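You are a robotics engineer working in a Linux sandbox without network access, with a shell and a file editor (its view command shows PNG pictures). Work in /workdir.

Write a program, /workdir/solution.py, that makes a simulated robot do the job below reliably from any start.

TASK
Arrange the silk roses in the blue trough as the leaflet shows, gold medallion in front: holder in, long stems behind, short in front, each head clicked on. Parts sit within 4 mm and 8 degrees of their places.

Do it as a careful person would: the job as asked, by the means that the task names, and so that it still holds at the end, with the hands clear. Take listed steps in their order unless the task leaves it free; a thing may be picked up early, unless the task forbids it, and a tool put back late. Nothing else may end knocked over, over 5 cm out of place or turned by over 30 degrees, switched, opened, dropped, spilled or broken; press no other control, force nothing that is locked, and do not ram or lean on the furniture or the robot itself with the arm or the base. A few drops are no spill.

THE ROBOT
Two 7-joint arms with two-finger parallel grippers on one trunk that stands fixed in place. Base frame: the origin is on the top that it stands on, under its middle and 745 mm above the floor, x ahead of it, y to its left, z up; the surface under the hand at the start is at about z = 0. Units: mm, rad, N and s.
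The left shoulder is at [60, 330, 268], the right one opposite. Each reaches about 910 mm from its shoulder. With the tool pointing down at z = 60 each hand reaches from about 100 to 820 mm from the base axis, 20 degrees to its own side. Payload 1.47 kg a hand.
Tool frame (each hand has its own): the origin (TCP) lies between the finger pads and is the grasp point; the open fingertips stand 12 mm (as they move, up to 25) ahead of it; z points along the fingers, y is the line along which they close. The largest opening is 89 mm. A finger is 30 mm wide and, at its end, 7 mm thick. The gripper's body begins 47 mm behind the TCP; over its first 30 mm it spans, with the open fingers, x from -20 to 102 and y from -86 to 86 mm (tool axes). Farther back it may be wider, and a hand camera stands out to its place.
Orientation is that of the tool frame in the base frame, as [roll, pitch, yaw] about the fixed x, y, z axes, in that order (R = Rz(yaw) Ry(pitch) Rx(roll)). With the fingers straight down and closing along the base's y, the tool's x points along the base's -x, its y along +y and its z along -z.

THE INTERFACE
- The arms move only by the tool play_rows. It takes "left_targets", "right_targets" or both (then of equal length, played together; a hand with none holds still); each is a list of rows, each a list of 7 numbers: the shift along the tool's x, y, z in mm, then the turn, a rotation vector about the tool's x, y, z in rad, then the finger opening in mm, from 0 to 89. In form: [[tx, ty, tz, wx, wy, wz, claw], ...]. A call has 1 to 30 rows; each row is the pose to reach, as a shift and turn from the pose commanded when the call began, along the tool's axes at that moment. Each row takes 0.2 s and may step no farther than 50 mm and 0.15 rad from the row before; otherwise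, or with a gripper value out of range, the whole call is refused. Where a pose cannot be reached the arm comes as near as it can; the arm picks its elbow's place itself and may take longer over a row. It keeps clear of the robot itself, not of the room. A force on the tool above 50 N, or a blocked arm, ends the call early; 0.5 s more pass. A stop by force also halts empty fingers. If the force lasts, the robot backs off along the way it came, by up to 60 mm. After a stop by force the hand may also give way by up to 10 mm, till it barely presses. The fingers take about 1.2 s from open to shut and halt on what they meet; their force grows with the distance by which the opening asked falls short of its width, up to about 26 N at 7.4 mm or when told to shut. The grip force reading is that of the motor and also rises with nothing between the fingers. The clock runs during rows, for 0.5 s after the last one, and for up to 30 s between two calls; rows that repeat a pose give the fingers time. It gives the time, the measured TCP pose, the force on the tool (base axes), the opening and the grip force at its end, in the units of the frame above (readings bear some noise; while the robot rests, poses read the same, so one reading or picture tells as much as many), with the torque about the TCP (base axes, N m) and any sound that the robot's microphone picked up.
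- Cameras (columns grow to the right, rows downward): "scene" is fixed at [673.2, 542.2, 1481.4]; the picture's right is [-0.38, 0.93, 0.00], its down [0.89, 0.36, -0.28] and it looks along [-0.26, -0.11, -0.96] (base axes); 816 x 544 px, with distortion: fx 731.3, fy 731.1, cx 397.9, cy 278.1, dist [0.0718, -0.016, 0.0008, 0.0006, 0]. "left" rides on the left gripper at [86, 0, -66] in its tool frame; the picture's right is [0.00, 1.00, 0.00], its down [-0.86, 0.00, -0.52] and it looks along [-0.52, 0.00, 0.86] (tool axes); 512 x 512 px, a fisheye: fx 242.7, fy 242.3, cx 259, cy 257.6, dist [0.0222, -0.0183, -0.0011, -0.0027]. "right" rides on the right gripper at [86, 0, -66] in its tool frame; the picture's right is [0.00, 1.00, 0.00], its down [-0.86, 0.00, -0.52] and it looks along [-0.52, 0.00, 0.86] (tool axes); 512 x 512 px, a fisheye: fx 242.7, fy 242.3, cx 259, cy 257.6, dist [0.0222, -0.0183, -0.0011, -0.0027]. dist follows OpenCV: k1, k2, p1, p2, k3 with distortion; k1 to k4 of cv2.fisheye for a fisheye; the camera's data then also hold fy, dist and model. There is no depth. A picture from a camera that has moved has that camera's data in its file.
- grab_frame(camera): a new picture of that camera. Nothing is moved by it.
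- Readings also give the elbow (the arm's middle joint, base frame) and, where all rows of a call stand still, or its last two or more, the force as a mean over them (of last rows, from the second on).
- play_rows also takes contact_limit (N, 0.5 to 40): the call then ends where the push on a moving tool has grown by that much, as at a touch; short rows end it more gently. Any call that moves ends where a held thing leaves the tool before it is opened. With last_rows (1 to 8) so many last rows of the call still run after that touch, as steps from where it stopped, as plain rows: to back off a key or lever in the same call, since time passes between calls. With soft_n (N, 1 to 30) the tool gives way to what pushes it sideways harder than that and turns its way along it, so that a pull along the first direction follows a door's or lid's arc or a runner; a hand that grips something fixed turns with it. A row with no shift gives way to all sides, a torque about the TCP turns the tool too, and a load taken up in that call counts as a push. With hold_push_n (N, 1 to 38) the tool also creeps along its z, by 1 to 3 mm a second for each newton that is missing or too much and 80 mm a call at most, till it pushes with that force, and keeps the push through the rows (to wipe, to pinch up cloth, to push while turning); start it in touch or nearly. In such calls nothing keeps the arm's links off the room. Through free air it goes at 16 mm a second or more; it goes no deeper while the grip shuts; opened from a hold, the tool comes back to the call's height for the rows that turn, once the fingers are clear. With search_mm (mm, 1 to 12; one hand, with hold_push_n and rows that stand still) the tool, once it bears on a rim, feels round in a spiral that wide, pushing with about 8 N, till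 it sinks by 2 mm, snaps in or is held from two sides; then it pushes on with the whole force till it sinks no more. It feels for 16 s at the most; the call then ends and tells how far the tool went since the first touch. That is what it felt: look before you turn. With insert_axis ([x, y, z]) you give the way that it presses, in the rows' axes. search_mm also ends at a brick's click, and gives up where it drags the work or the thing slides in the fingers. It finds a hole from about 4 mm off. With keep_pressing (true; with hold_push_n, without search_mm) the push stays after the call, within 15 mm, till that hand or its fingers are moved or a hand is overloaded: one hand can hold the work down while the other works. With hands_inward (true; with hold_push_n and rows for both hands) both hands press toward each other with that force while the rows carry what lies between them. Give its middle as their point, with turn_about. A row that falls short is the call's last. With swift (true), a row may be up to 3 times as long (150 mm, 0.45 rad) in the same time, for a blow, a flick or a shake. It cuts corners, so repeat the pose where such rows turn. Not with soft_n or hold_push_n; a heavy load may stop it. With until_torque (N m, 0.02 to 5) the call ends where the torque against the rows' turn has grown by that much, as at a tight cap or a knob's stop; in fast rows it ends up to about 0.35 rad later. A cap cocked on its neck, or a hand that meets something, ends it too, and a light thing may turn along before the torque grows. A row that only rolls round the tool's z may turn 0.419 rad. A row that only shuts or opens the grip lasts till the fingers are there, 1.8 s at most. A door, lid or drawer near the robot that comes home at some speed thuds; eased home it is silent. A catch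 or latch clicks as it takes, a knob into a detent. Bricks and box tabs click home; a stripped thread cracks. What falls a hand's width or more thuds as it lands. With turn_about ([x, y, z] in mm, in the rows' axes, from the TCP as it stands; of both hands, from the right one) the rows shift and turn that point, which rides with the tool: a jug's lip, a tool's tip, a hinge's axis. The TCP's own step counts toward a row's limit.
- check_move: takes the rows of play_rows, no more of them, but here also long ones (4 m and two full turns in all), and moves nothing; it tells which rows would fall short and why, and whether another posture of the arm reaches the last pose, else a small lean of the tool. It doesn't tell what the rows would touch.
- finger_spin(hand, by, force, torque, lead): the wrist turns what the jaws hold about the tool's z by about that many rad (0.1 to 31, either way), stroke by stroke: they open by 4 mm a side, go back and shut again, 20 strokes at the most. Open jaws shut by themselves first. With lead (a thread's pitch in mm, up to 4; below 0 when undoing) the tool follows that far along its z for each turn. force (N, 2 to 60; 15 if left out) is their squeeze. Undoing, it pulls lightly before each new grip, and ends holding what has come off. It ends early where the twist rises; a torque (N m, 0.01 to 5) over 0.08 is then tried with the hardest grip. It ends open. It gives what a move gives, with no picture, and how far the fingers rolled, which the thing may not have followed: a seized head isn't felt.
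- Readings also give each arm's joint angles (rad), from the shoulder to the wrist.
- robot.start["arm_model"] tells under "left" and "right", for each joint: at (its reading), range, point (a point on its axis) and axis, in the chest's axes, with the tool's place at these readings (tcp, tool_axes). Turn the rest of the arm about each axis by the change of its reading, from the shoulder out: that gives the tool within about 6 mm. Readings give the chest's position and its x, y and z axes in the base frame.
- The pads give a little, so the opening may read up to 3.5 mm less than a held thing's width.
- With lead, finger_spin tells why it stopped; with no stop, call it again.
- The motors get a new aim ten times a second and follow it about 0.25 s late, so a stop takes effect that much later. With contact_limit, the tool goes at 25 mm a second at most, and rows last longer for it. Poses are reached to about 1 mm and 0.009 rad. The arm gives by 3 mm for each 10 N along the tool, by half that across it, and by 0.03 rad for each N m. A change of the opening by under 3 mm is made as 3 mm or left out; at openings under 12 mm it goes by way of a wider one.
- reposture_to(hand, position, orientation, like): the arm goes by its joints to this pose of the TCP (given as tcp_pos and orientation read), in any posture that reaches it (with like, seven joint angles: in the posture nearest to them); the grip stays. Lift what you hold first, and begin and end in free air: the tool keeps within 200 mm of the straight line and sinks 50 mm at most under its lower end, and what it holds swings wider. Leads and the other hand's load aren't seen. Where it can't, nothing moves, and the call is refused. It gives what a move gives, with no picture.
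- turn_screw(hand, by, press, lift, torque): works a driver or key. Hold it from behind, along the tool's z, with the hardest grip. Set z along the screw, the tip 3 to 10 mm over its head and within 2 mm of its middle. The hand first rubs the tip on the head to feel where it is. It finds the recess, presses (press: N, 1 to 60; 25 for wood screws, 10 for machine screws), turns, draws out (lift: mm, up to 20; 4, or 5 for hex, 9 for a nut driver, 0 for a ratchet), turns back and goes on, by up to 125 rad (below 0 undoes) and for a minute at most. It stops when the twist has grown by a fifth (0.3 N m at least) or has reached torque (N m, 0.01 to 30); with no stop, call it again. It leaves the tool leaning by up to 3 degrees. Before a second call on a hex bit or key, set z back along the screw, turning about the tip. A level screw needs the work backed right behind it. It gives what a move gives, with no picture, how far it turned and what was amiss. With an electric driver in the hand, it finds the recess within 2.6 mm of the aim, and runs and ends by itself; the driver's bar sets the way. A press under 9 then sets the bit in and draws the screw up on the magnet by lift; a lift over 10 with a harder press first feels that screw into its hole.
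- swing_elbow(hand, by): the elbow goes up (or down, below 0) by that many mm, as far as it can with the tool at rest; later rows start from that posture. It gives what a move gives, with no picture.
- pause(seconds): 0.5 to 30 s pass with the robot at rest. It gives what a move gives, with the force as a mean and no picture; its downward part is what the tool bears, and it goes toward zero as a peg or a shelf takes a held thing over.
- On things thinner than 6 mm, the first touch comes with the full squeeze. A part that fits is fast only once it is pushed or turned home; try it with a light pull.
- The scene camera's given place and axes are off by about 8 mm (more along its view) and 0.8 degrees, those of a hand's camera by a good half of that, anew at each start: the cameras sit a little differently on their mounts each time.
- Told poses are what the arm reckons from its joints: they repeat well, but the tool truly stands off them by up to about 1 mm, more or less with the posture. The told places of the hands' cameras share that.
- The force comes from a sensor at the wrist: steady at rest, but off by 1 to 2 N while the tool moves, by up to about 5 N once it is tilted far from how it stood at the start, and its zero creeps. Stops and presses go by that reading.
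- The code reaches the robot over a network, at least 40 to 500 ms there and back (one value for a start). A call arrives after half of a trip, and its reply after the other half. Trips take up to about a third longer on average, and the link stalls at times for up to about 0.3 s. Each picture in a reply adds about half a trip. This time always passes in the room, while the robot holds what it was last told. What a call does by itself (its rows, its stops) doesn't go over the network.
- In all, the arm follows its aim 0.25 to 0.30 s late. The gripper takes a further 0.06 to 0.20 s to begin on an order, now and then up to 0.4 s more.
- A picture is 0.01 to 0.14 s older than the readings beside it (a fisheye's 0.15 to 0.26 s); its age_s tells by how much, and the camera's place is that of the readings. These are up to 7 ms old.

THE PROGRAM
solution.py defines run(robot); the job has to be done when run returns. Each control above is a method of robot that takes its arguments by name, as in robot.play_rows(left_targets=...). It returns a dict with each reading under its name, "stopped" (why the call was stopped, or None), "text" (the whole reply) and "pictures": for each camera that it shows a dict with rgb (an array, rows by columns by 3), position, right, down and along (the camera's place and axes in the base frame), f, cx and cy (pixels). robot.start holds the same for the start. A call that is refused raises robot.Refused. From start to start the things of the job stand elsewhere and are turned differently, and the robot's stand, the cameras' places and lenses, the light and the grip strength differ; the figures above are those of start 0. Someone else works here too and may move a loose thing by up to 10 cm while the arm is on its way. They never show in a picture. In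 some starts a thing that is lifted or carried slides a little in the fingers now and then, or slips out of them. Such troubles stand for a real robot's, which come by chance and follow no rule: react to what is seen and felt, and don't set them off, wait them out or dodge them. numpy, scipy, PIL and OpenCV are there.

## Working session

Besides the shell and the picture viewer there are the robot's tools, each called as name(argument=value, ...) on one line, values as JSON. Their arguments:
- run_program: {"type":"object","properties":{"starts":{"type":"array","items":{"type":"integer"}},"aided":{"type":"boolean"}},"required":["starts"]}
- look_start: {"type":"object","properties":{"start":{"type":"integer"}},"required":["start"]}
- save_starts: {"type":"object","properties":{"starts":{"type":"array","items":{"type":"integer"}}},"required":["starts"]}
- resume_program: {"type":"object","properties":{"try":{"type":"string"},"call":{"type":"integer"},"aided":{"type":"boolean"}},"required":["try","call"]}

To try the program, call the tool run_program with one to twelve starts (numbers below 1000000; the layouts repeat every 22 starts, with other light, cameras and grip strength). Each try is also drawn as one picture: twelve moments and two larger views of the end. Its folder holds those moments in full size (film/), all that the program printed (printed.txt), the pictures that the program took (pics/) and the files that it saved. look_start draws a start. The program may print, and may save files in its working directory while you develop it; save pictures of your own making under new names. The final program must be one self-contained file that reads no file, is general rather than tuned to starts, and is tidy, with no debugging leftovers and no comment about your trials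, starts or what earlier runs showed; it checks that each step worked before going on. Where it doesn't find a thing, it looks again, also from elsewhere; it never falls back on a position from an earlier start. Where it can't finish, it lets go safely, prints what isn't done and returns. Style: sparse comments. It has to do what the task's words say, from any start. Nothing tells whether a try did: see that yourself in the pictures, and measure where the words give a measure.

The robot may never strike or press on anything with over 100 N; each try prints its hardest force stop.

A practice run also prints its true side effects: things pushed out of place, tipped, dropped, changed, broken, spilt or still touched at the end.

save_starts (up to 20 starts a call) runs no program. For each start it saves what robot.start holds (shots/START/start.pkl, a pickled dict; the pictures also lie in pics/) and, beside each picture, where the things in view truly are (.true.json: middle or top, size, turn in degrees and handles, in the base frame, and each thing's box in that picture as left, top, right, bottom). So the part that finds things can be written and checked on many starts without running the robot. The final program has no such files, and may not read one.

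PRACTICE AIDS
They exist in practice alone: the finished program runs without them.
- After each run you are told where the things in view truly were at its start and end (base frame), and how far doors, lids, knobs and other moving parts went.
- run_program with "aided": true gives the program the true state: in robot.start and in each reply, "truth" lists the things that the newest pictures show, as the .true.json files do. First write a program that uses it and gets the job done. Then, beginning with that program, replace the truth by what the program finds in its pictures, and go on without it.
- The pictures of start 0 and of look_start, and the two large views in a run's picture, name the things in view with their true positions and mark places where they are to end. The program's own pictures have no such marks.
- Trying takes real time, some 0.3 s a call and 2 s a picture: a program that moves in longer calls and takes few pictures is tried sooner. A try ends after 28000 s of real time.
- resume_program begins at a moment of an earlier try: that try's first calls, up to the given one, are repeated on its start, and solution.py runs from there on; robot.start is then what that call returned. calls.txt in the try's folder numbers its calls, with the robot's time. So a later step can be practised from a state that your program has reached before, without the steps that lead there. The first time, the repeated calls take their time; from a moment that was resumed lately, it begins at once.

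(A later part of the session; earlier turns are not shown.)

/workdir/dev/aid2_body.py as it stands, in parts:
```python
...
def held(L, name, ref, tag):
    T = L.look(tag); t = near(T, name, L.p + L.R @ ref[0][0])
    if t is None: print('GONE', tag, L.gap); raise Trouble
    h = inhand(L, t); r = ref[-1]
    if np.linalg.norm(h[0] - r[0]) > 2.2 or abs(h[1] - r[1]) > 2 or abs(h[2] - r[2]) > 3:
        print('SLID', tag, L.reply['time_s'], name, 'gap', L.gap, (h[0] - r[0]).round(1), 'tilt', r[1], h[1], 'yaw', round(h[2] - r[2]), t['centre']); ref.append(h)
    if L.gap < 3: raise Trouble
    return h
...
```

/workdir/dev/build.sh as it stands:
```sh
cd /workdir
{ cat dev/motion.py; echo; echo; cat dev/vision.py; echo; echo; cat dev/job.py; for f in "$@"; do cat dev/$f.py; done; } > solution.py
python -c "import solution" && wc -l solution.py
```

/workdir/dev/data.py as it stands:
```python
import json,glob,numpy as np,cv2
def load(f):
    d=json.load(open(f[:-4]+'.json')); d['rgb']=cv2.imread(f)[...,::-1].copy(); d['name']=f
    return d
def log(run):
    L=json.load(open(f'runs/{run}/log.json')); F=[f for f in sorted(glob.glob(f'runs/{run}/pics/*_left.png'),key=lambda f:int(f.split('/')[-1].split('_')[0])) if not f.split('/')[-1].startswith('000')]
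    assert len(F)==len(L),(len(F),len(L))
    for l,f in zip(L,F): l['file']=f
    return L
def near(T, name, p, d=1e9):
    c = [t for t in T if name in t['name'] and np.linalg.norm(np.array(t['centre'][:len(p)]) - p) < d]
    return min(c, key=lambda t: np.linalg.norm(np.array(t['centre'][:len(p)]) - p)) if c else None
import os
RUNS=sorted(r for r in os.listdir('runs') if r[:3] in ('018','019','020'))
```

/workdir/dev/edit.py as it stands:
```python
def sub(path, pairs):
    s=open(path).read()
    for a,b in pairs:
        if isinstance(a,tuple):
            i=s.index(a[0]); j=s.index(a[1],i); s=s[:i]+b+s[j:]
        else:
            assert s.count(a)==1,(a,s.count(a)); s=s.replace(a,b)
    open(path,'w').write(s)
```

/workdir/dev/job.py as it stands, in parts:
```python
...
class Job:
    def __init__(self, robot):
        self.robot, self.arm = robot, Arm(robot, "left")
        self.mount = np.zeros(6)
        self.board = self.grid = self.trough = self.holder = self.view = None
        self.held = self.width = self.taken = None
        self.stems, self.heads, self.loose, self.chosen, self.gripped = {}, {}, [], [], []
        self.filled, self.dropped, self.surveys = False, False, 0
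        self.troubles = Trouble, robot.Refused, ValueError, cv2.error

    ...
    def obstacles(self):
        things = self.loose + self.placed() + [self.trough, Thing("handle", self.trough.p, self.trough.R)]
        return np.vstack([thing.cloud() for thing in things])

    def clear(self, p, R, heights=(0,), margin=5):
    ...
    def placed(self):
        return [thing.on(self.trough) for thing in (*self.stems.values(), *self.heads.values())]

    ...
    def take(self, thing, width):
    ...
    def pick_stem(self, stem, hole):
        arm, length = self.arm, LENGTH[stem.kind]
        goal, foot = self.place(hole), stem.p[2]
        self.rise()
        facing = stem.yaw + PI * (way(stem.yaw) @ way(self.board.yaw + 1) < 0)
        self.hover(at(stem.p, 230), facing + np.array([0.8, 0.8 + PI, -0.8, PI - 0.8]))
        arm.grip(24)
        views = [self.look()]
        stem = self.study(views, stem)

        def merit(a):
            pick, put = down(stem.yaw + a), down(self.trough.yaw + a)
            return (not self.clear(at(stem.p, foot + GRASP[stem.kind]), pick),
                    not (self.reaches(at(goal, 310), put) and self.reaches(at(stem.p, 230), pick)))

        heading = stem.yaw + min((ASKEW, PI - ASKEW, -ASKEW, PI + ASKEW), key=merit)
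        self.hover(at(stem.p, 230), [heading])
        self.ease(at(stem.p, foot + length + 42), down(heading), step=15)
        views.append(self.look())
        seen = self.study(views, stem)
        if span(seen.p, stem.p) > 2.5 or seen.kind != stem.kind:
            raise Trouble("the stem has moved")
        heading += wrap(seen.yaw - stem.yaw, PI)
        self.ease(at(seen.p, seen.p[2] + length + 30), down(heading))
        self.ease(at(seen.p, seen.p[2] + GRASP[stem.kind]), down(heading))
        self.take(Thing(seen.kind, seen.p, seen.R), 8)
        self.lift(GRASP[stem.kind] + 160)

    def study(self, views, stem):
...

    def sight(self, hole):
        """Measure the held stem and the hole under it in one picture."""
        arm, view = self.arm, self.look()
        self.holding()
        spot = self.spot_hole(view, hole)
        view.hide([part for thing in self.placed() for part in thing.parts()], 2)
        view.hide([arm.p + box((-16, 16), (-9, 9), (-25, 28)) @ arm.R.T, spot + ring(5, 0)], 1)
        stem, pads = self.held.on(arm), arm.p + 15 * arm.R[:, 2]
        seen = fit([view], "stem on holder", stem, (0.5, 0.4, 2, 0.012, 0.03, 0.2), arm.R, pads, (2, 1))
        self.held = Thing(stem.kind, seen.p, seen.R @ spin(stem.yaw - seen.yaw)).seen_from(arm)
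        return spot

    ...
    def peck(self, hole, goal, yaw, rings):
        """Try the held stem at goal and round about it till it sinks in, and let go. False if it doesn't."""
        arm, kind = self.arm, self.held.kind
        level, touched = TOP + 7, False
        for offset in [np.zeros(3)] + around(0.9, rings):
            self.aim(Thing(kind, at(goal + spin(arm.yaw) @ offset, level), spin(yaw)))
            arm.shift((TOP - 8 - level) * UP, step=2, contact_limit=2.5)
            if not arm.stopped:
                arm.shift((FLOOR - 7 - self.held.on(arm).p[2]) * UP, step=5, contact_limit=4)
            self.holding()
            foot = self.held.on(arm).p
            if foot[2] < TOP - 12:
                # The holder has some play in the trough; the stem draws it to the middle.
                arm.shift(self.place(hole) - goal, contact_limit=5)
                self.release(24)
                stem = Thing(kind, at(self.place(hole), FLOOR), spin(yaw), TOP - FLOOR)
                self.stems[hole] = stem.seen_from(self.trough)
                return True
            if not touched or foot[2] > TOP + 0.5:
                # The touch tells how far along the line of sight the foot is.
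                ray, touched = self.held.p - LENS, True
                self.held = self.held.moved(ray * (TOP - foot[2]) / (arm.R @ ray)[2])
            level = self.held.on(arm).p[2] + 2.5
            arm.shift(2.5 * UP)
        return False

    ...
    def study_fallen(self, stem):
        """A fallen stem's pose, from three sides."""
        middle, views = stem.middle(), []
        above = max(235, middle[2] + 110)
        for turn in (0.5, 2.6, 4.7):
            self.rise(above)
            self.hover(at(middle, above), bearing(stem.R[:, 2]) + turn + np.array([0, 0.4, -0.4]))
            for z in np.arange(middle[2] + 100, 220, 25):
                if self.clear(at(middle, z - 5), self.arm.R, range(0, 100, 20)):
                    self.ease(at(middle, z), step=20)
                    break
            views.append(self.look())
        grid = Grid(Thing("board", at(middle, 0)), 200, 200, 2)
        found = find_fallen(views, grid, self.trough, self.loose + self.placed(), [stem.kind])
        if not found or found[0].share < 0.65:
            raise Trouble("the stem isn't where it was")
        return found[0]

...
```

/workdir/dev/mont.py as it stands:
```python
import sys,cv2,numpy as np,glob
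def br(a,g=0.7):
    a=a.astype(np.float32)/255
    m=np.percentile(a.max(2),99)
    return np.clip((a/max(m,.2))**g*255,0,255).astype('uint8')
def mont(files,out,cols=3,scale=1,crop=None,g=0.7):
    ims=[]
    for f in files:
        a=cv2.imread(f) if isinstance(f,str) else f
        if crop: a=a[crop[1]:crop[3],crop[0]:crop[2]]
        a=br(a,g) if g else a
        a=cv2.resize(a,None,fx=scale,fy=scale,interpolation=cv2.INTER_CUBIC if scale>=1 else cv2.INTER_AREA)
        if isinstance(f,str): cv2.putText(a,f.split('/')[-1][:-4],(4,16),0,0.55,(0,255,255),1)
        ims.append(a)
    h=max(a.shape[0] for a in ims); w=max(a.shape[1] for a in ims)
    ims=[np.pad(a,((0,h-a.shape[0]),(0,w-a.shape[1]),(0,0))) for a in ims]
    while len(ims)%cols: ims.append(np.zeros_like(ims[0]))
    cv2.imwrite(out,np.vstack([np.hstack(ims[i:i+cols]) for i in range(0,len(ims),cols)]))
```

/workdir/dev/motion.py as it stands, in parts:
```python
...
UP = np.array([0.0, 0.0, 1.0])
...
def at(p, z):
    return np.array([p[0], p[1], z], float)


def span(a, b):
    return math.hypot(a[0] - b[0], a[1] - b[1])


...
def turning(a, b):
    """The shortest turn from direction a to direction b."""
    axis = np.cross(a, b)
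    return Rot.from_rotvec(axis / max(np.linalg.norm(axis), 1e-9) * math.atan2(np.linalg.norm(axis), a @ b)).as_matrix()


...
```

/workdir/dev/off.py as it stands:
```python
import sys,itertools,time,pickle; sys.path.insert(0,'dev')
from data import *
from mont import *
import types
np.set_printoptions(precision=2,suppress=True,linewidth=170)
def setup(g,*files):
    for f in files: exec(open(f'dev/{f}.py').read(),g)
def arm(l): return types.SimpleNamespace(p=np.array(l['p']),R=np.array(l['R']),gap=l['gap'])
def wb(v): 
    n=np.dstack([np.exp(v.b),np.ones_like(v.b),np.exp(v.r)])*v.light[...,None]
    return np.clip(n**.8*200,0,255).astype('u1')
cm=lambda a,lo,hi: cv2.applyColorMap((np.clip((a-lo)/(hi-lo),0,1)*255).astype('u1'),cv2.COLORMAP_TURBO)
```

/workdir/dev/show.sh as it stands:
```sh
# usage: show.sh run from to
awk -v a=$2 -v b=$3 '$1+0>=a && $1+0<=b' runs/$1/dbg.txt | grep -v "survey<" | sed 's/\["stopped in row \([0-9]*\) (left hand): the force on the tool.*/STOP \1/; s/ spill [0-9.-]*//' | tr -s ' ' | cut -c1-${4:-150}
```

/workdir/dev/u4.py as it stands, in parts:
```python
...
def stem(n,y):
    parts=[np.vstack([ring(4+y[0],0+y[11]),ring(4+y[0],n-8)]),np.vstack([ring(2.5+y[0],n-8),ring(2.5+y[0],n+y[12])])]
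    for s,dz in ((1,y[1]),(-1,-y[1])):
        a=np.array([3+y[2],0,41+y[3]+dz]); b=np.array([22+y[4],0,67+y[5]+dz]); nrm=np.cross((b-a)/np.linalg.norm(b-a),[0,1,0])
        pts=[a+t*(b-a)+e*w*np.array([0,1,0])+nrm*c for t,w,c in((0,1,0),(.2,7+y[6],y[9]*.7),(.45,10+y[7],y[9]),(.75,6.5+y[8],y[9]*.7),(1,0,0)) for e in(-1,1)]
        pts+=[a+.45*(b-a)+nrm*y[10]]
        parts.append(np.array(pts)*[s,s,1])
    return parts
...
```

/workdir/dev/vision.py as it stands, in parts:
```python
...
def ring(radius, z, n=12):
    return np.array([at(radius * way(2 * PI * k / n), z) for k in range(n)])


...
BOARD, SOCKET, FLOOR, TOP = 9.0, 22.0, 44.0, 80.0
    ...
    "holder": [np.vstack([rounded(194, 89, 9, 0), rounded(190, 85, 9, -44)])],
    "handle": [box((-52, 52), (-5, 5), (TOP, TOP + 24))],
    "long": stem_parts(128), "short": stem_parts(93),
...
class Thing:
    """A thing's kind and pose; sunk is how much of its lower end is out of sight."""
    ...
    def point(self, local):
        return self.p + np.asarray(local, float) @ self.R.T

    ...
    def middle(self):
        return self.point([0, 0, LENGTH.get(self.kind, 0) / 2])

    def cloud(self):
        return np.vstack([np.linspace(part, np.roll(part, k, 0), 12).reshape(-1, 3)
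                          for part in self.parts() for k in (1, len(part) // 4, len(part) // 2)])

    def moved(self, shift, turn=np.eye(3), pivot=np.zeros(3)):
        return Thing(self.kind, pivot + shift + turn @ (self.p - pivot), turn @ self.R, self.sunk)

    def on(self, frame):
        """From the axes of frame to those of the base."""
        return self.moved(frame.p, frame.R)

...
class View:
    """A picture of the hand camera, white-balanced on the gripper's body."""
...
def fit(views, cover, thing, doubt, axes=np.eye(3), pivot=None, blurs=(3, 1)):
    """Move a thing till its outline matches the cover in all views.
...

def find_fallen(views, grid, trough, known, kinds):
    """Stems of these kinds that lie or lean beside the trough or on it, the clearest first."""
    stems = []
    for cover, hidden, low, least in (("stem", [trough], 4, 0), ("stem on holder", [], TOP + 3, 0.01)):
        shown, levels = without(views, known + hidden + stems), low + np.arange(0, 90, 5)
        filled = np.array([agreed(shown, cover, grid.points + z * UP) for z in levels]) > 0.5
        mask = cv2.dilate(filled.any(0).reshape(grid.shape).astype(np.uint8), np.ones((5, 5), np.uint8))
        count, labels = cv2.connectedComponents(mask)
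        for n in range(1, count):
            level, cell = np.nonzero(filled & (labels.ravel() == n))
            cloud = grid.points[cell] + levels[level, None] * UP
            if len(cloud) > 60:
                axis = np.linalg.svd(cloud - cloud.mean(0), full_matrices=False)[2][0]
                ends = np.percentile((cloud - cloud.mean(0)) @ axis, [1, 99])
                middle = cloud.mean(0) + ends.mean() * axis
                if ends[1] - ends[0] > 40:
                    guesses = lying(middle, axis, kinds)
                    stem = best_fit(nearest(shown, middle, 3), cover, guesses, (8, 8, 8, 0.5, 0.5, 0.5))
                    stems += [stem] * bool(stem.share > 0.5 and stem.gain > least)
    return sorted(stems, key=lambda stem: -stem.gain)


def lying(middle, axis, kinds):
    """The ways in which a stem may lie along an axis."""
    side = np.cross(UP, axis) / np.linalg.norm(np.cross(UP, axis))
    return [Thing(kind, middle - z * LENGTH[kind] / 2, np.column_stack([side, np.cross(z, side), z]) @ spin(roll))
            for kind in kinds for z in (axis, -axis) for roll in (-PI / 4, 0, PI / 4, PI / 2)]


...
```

View /workdir/v/a.png

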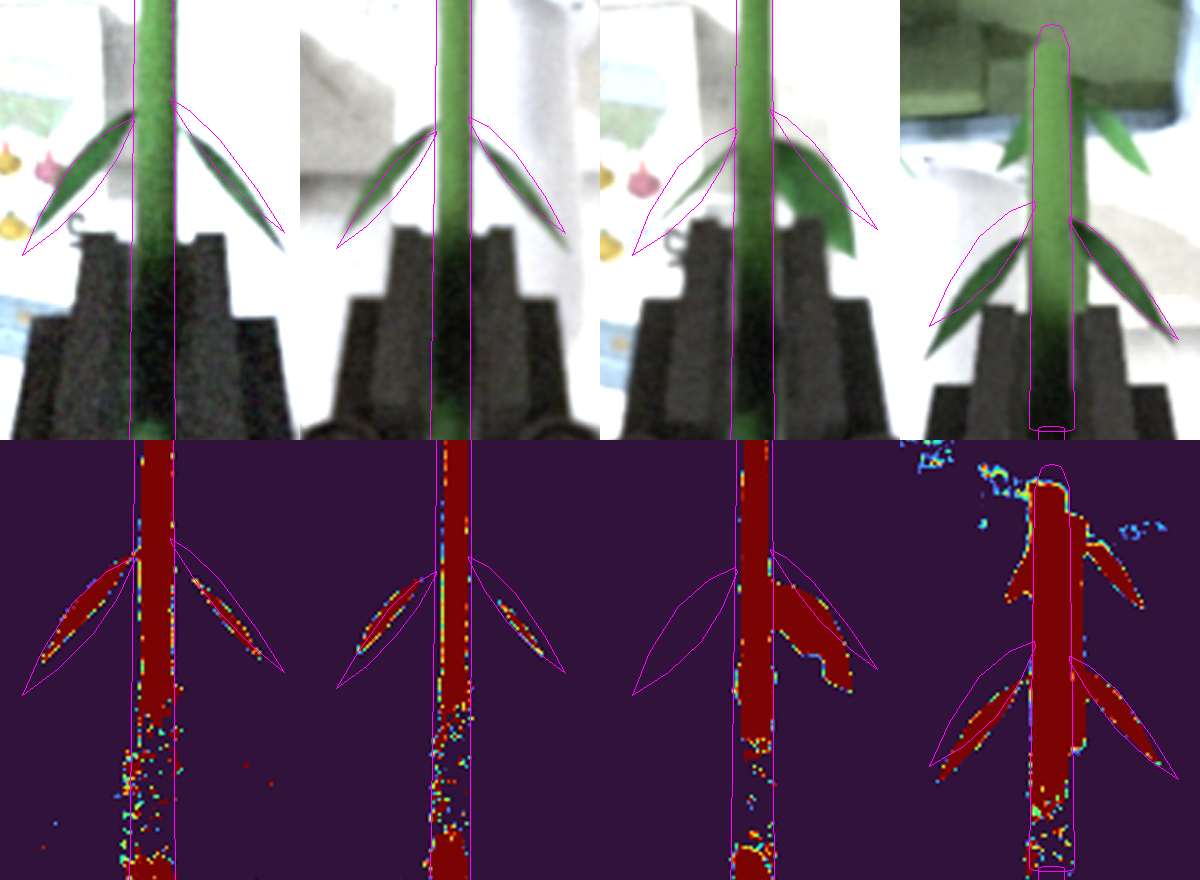

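```bash
cd /workdir && sh dev/show.sh 042_start14 255 325 150 | grep -v "look"; cat > dev/y8.py <<'EOF'
from off import *
setup(globals(),'motion','vision','job')
ims=[]
for run,t in (('042_start14',250),('044_start36',345)):
    L=[l for l in log(run) if l['t']>t and l['tag'].startswith(('study_f','sight'))][:4]
    for l in L:
        a=arm(l); v=View(load(l['file']),a,np.array(l['mount'])); ims.append(wb(v)[60:400,90:430])
mont(ims,'v/a.png',cols=4,g=0)
EOF
python dev/y8.py
```

```text
 275.6 fit best_fit long [299.34 315.1 90.41] d [-2.13 0.26 -6.18] dyaw -8.1 share 0.82 err [ 1.36 -4.69 1.44] yaw 1.4 tilt 90.9/89
 275.6 study_fallen long [284.36 377.31 89.44] 104 lean 91 share 0.82 err [ 1.36 -4.69 1.44] yaw 1.4 tilt 90.9/89
 305.2 take long [38.78 0. 90.22] gap 8.0
 309.0 lift [-0.9 0.1 -0.6]
 309.0 grip_fallen tool z [ 0.19 -0.81 -0.55] held z [-0.56 -0. -0.83] q [-0.99 -0.41 -0.07 2.48 0.62 1.83 -2.46]
 313.4 fit refit_trough trough [311.09 329.81 0. ] d [0.06 1.71 0. ] dyaw 0.0 share 0.99 err [ 0.09 2.81 -0. ] yaw 0.1 tilt 0.0/0
 313.4 spot_hole [281.38 395.52 80. ]
 318.3 spot_hole [281.45 395.78 80. ]
 318.3 fit sight long [266.48 363.81 116.89] d [-14.78 -31.25 9.07] dyaw 6.2 share 0.78 err [-0.04 -1.78 -2.27] yaw -55.9 tilt 23.2/21
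 318.3 sight hole [281.45 395.78 80. ] held [ 4.99 -0.41 101.84]
 320.1 spot_hole [280.79 394.72 80. ]
 320.1 fit sight long [282.79 397.93 108.8 ] d [0.92 1.03 0.74] dyaw -9.8 share 0.93 err [-0.09 0.56 -2.23] yaw -73.5 tilt 1.7/2
 320.1 sight hole [280.79 394.72 80. ] held [ 6.13 0.07 100.89]
 324.8 aim [280.63 395.02 87.42]
```

View /workdir/v/a.png

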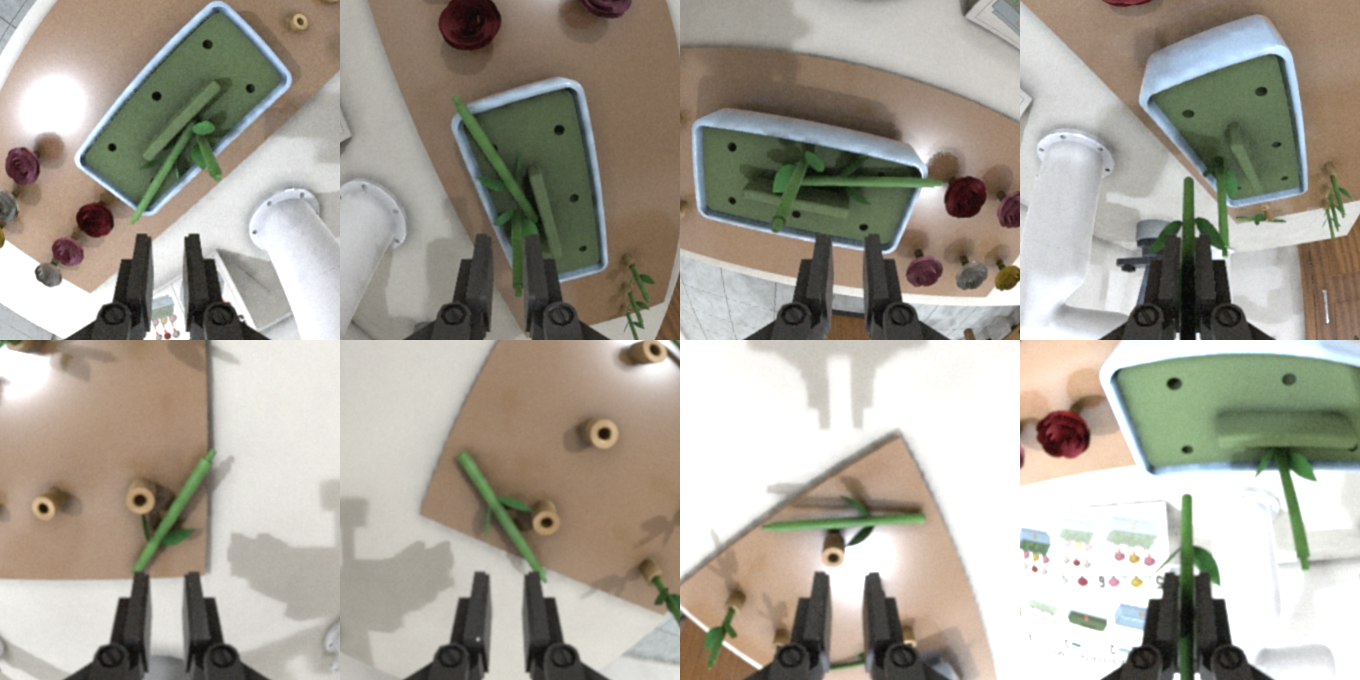

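```bash
cd /workdir && sh dev/show.sh 044_start36 1886 1915 150 | grep -v look; awk '$2>=1885 && $2<=1915' runs/044_start36/calls.txt | tr '\n' ';'; echo; echo == 42; sh dev/show.sh 044_start42 735 800 150 | grep -v "look\|spot_hole"; echo == 7; sh dev/show.sh 044_start7 160 290 150 | grep -v "look\|fit best\|refit"; grep -E "study |take_stock " runs/044_start7/dbg.txt | grep -v look | sed -n 8,22p | cut -c1-140
```

```text
1886.1 X [403.8 98.9 48.8] [ 0.2 -2.4 1.1] STOP 11
1887.8 take short [-58.06 -0. 56.69] gap 7.5
1892.3 lift [ 0.2 -1.9 -0.2]
1892.3 grip_fallen tool z [-0. 0.34 -0.94] held z [ 0.9 -0. -0.43] q [ 0.75 0.53 -0.02 1.2 2.9 -1.66 2.31]
1900.4 X [578.1 443.1 375.8] [ 0.3 -2.5 0.3] ['heard: thud', 'stopped (left hand): the held thing left the tool; the commanded pose is now the measure
1900.4 TROUBLE it slipped out of the fingers (short)
910 1886.1 s play_rows;911 1887.8 s play_rows;912 1889.5 s play_rows;913 1892.3 s play_rows;914 1897.8 s reposture_to;915 1900.4 s reposture_to;916 1902.8 s play_rows;917 1904.5 s reposture_to;918 1904.8 s grab_frame;919 1906.4 s reposture_to;920 1906.6 s grab_frame;921 1909.2 s reposture_to;922 1909.4 s grab_frame;923 1911.7 s reposture_to;924 1912.0 s grab_frame;925 1913.9 s reposture_to;926 1914.1 s grab_frame;
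== 42
 750.4 fit best_fit short [397.96 228.16 88.17] d [ 6.27 -6.14 -0.22] dyaw 1.7 share 0.71 err [-9.35 0.5 2.58] yaw 4.1 tilt 32.1/0
 750.4 study_fallen short [422.65 228.5 127.58] 1 lean 32 share 0.71 err [-9.35 0.5 2.58] yaw 4.1 tilt 32.1/0
 764.3 take short [44.24 -0. 87.62] gap 8.1
 767.9 lift [-0.2 0.6 -0.2]
 767.9 grip_fallen tool z [-0. 0. -1.] held z [-0.53 0. -0.85] q [-0.28 0.29 0.7 1.53 2.95 -1.4 0.44]
 770.7 fit refit_trough trough [388.91 238.75 0. ] d [ 1.05 -0.04 0. ] dyaw 0.0 share 0.99 err [ 0.91 -0.25 0. ] yaw -0.5 tilt 0.0/0
 775.8 fit sight short [461.32 301.76 106.52] d [ 9. 36.3 -1.32] dyaw 0.7 share 0.63 err [ 2.31 10.66 -7.43] yaw 13.3 tilt 22.2/32
 775.8 sight hole [453.14 265.19 80. ] held [ 13.22 -0.36 108.55]
 777.6 fit sight short [457.38 276.8 103.05] d [ 3.64 12.31 -5.46] dyaw -9.3 share 0.88 err [ 2.84 10.89 -17.04] yaw 0.6 tilt 9.1/10
 777.6 sight hole [453.89 266.17 80. ] held [ 1.52 -0.48 116.16]
 782.1 aim [453.66 265.59 86.93]
 786.2 X [454.4 264.9 176.3] [-0.6 0.6 1.2] STOP 5
 788.9 peck True
 788.9 put_stem 
 795.2 stand_up 
 796.4 TROUBLE the stem isn't in its hole
== 7
 165.5 take_stock [('short', [426.0, 21.0, 56.0], 0.0), ('long', [296.0, 16.0, 73.0], 0.0), ('long', [290.0, 88.0, 73.0], 0.0), ('short', [423.0, 96.0
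 165.5 TRUE [('long ', [284.0, 143.0, 44.0], 73), ('long ', [284.0, 143.0, 44.0], 73)]
 173.9 study long [287.54 88.46 9. ] yaw -147.4 share 0.89 err [-2.46 0.46 0. ] yaw -5.4 tilt 0.0/5
 178.2 study long [290.19 88.06 9.3 ] yaw -144.0 share 0.85 err [0.19 0.06 0.3 ] yaw -2.0 tilt 0.0/5
 178.2 TROUBLE the stem has moved
 194.2 take_stock [('short', [421.0, 172.0, 55.0], 0.0), ('long', [289.0, 88.0, 73.0], 0.0), ('short', [423.0, 97.0, 56.0], 0.0), ('short', [426.0, 22
 194.2 TRUE [('long ', [284.0, 143.0, 44.0], 73), ('long ', [284.0, 143.0, 44.0], 73)]
 202.6 study long [296.64 16.39 9. ] yaw -177.1 share 0.93 err [0.64 0.39 0. ] yaw 0.9 tilt 0.0/0
 206.7 study long [296.71 16.65 9.53] yaw -177.7 share 0.94 err [0.71 0.65 0.53] yaw 0.3 tilt 0.0/0
 211.6 take long [ -0.45 0. 119.17] gap 8.0
 214.8 lift [-0.1 -0.9 0.3]
 219.0 spot_hole [281.82 348.07 80. ]
 223.4 spot_hole [282.32 347.56 80. ]
 223.4 fit sight long [282.92 348.52 106.21] d [ 1.3 -0.38 -2.12] dyaw -2.9 share 0.93 err [ 1.44 -0.1 -1.79] yaw -2.2 tilt 0.5/0
 223.4 sight hole [282.32 347.56 80. ] held [ -1.32 1.05 121.28]
 224.3 spot_hole [282.91 347.3 80. ]
 224.3 fit sight long [281.71 346.54 107.78] d [-0.2 -0.9 -0.42] dyaw -4.5 share 0.92 err [ 1.02 -0.92 -2.22] yaw -4.5 tilt 0.6/1
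 224.3 sight hole [282.91 347.3 80. ] held [ -2.08 0.53 121.7 ]
 228.0 aim [282.85 346.87 86.89]
 232.3 X [282.1 346. 163.4] [ 0.2 -0.1 1.3] STOP 7
 234.4 peck True
 234.4 put_stem 
 243.5 study long [287.52 88.56 9. ] yaw -145.5 share 0.90 err [-2.48 0.56 0. ] yaw -3.5 tilt 0.0/5
 247.7 study long [290.25 87.68 10.07] yaw -144.4 share 0.85 err [ 0.25 -0.32 1.07] yaw -2.4 tilt 0.0/5
 247.7 TROUBLE the stem has moved
 264.6 take_stock [('short', [426.0, 21.0, 55.0], 0.0), ('short', [421.0, 171.0, 56.0], 0.0), ('long', [289.0, 88.0, 73.0], 0.0), ('short', [423.0, 97
 264.6 TRUE [('long ', [284.0, 143.0, 44.0], 73), ('long ', [284.0, 143.0, 44.0], 73)]
 273.8 study long [287.39 88.62 9. ] yaw -147.3 share 0.90 err [-2.61 0.62 0. ] yaw -5.3 tilt 0.0/5
 278.0 study long [290. 87.74 10.2 ] yaw -144.0 share 0.85 err [ 0. -0.26 1.2 ] yaw -2.0 tilt 0.0/5
 278.0 TROUBLE the stem has moved
 202.6 study long [296.64  16.39   9.  ] yaw -177.1 share 0.93 err [0.64 0.39 0.  ] yaw 0.9 tilt 0.0/0
 206.7 study long [296.71  16.65   9.53] yaw -177.7 share 0.94 err [0.71 0.65 0.53] yaw 0.3 tilt 0.0/0
 243.5 study long [287.52  88.56   9.  ] yaw -145.5 share 0.90 err [-2.48  0.56  0.  ] yaw -3.5 tilt 0.0/5
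 247.7 study long [290.25  87.68  10.07] yaw -144.4 share 0.85 err [ 0.25 -0.32  1.07] yaw -2.4 tilt 0.0/5
 264.6 take_stock [('short', [426.0, 21.0, 55.0], 0.0), ('short', [421.0, 171.0, 56.0], 0.0), ('long', [289.0, 88.0, 73.0], 0.0), ('short', 
 273.8 study long [287.39  88.62   9.  ] yaw -147.3 share 0.90 err [-2.61  0.62  0.  ] yaw -5.3 tilt 0.0/5
 278.0 study long [290.    87.74  10.2 ] yaw -144.0 share 0.85 err [ 0.   -0.26  1.2 ] yaw -2.0 tilt 0.0/5
 296.2 take_stock [('short', [421.0, 171.0, 55.0], 0.0), ('long', [290.0, 88.0, 73.0], 0.0), ('short', [424.0, 96.0, 56.0], 0.0), ('short', 
 306.2 study long [287.51  88.66   9.  ] yaw -147.6 share 0.89 err [-2.49  0.66  0.  ] yaw -5.6 tilt 0.0/5
 311.1 study long [290.21  87.72  10.13] yaw -144.4 share 0.85 err [ 0.21 -0.28  1.13] yaw -2.4 tilt 0.0/5
 326.5 take_stock [('short', [421.0, 171.0, 56.0], 0.0), ('short', [424.0, 96.0, 56.0], 0.0), ('short', [426.0, 21.0, 55.0], 0.0), ('long', 
 335.2 study long [287.63  88.75   9.  ] yaw -146.0 share 0.90 err [-2.37  0.75  0.  ] yaw -4.0 tilt 0.0/5
 339.5 study long [290.44  87.53  10.5 ] yaw -143.3 share 0.84 err [ 0.44 -0.47  1.5 ] yaw -1.3 tilt 0.0/5
 356.5 take_stock [('short', [420.0, 172.0, 56.0], 0.0), ('long', [289.0, 89.0, 73.0], 0.0), ('short', [423.0, 97.0, 55.0], 0.0), ('short', 
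 551.5 study long [292.79  87.78   9.  ] yaw -142.1 share 0.86 err [0.79 0.78 0.  ] yaw -0.1 tilt 0.0/4
```

```bash
cd /workdir/dev && cat > y9.py <<'EOF'
from edit import sub
sub('vision.py', [
 ('''    "handle": [box''', '''    "socket": [np.vstack([ring(9, 0), ring(9, SOCKET)])],
    "handle": [box'''),
 ('def find_fallen(views, grid, trough, known, kinds):', 'def find_fallen(views, grid, trough, known, kinds, hints=()):'),
 ('guesses = lying(middle, axis, kinds)\n', 'guesses = lying(middle, axis, kinds) + [hint for hint in hints if span(hint.middle(), middle) < 40]\n'),
])
sub('job.py', [
 ('''        self.stems, self.heads, self.loose, self.chosen, self.gripped = {}, {}, [], [], []
''', '''        self.stems, self.heads, self.loose, self.sockets = {}, {}, [], []
        self.chosen, self.gripped = [], []
'''),
 ('''        things = self.loose + self.placed() + [self.trough, Thing("handle", self.trough.p, self.trough.R)]
        return np.vstack([thing.cloud() for thing in things])
''', '''        handle = Thing("handle", self.trough.p, self.trough.R)
        return np.vstack([thing.cloud() for thing in (*self.loose, *self.placed(), *self.sockets, self.trough, handle)])
'''),
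 ('span(seen.p, stem.p) > 2.5 or', 'span(seen.p, stem.p) > 4 or'),
 ('''        self.take(Thing(seen.kind, seen.p, seen.R), 8)
''', '''        self.take(Thing(seen.kind, seen.p, seen.R), 8)
        self.sockets.append(Thing("socket", at(seen.p, BOARD)))
'''),
 ('''    def sight(self, hole):
''', '''    def pinch(self):
        """Where the pads hold the stem, in the tool's axes."""
        return self.held.point([0, 0, (15 * UP - self.held.p) @ self.held.R[:, 2]])

    def sight(self, hole):
'''),
 ('''        stem, pads = self.held.on(arm), arm.p + 15 * arm.R[:, 2]
        seen = fit([view], "stem on holder", stem, (0.5, 0.4, 2, 0.012, 0.03, 0.2), arm.R, pads, (2, 1))
''', '''        stem, straight = self.held.on(arm), self.held.R[2, 2] < -0.95
        axes = np.column_stack([np.cross(stem.R[:, 2], arm.R[:, 1]), arm.R[:, 1], -stem.R[:, 2]])
        doubt = 0.5 * straight, 0.4, 2 * straight, 0.012, 0.03, 0.2
        seen = fit([view], "stem on holder", stem, doubt, axes, arm.p + arm.R @ self.pinch(), (2, 1))
'''),
 ('''                self.held = self.held.moved(ray * (TOP - foot[2]) / (arm.R @ ray)[2])
''', '''                foot = self.held.p + ray * (TOP - foot[2]) / (arm.R @ ray)[2]
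                self.held = Thing(kind, foot, turning(self.held.R[:, 2], self.pinch() - foot) @ self.held.R)
'''),
 ('self.loose + self.placed(), [stem.kind])', 'self.loose + self.placed(), [stem.kind], [stem])'),
])
EOF
python y9.py; cd .. && sh dev/build.sh dbg drop && awk 'length>120' dev/motion.py dev/vision.py dev/job.py
```

```text
1408 solution.py
```

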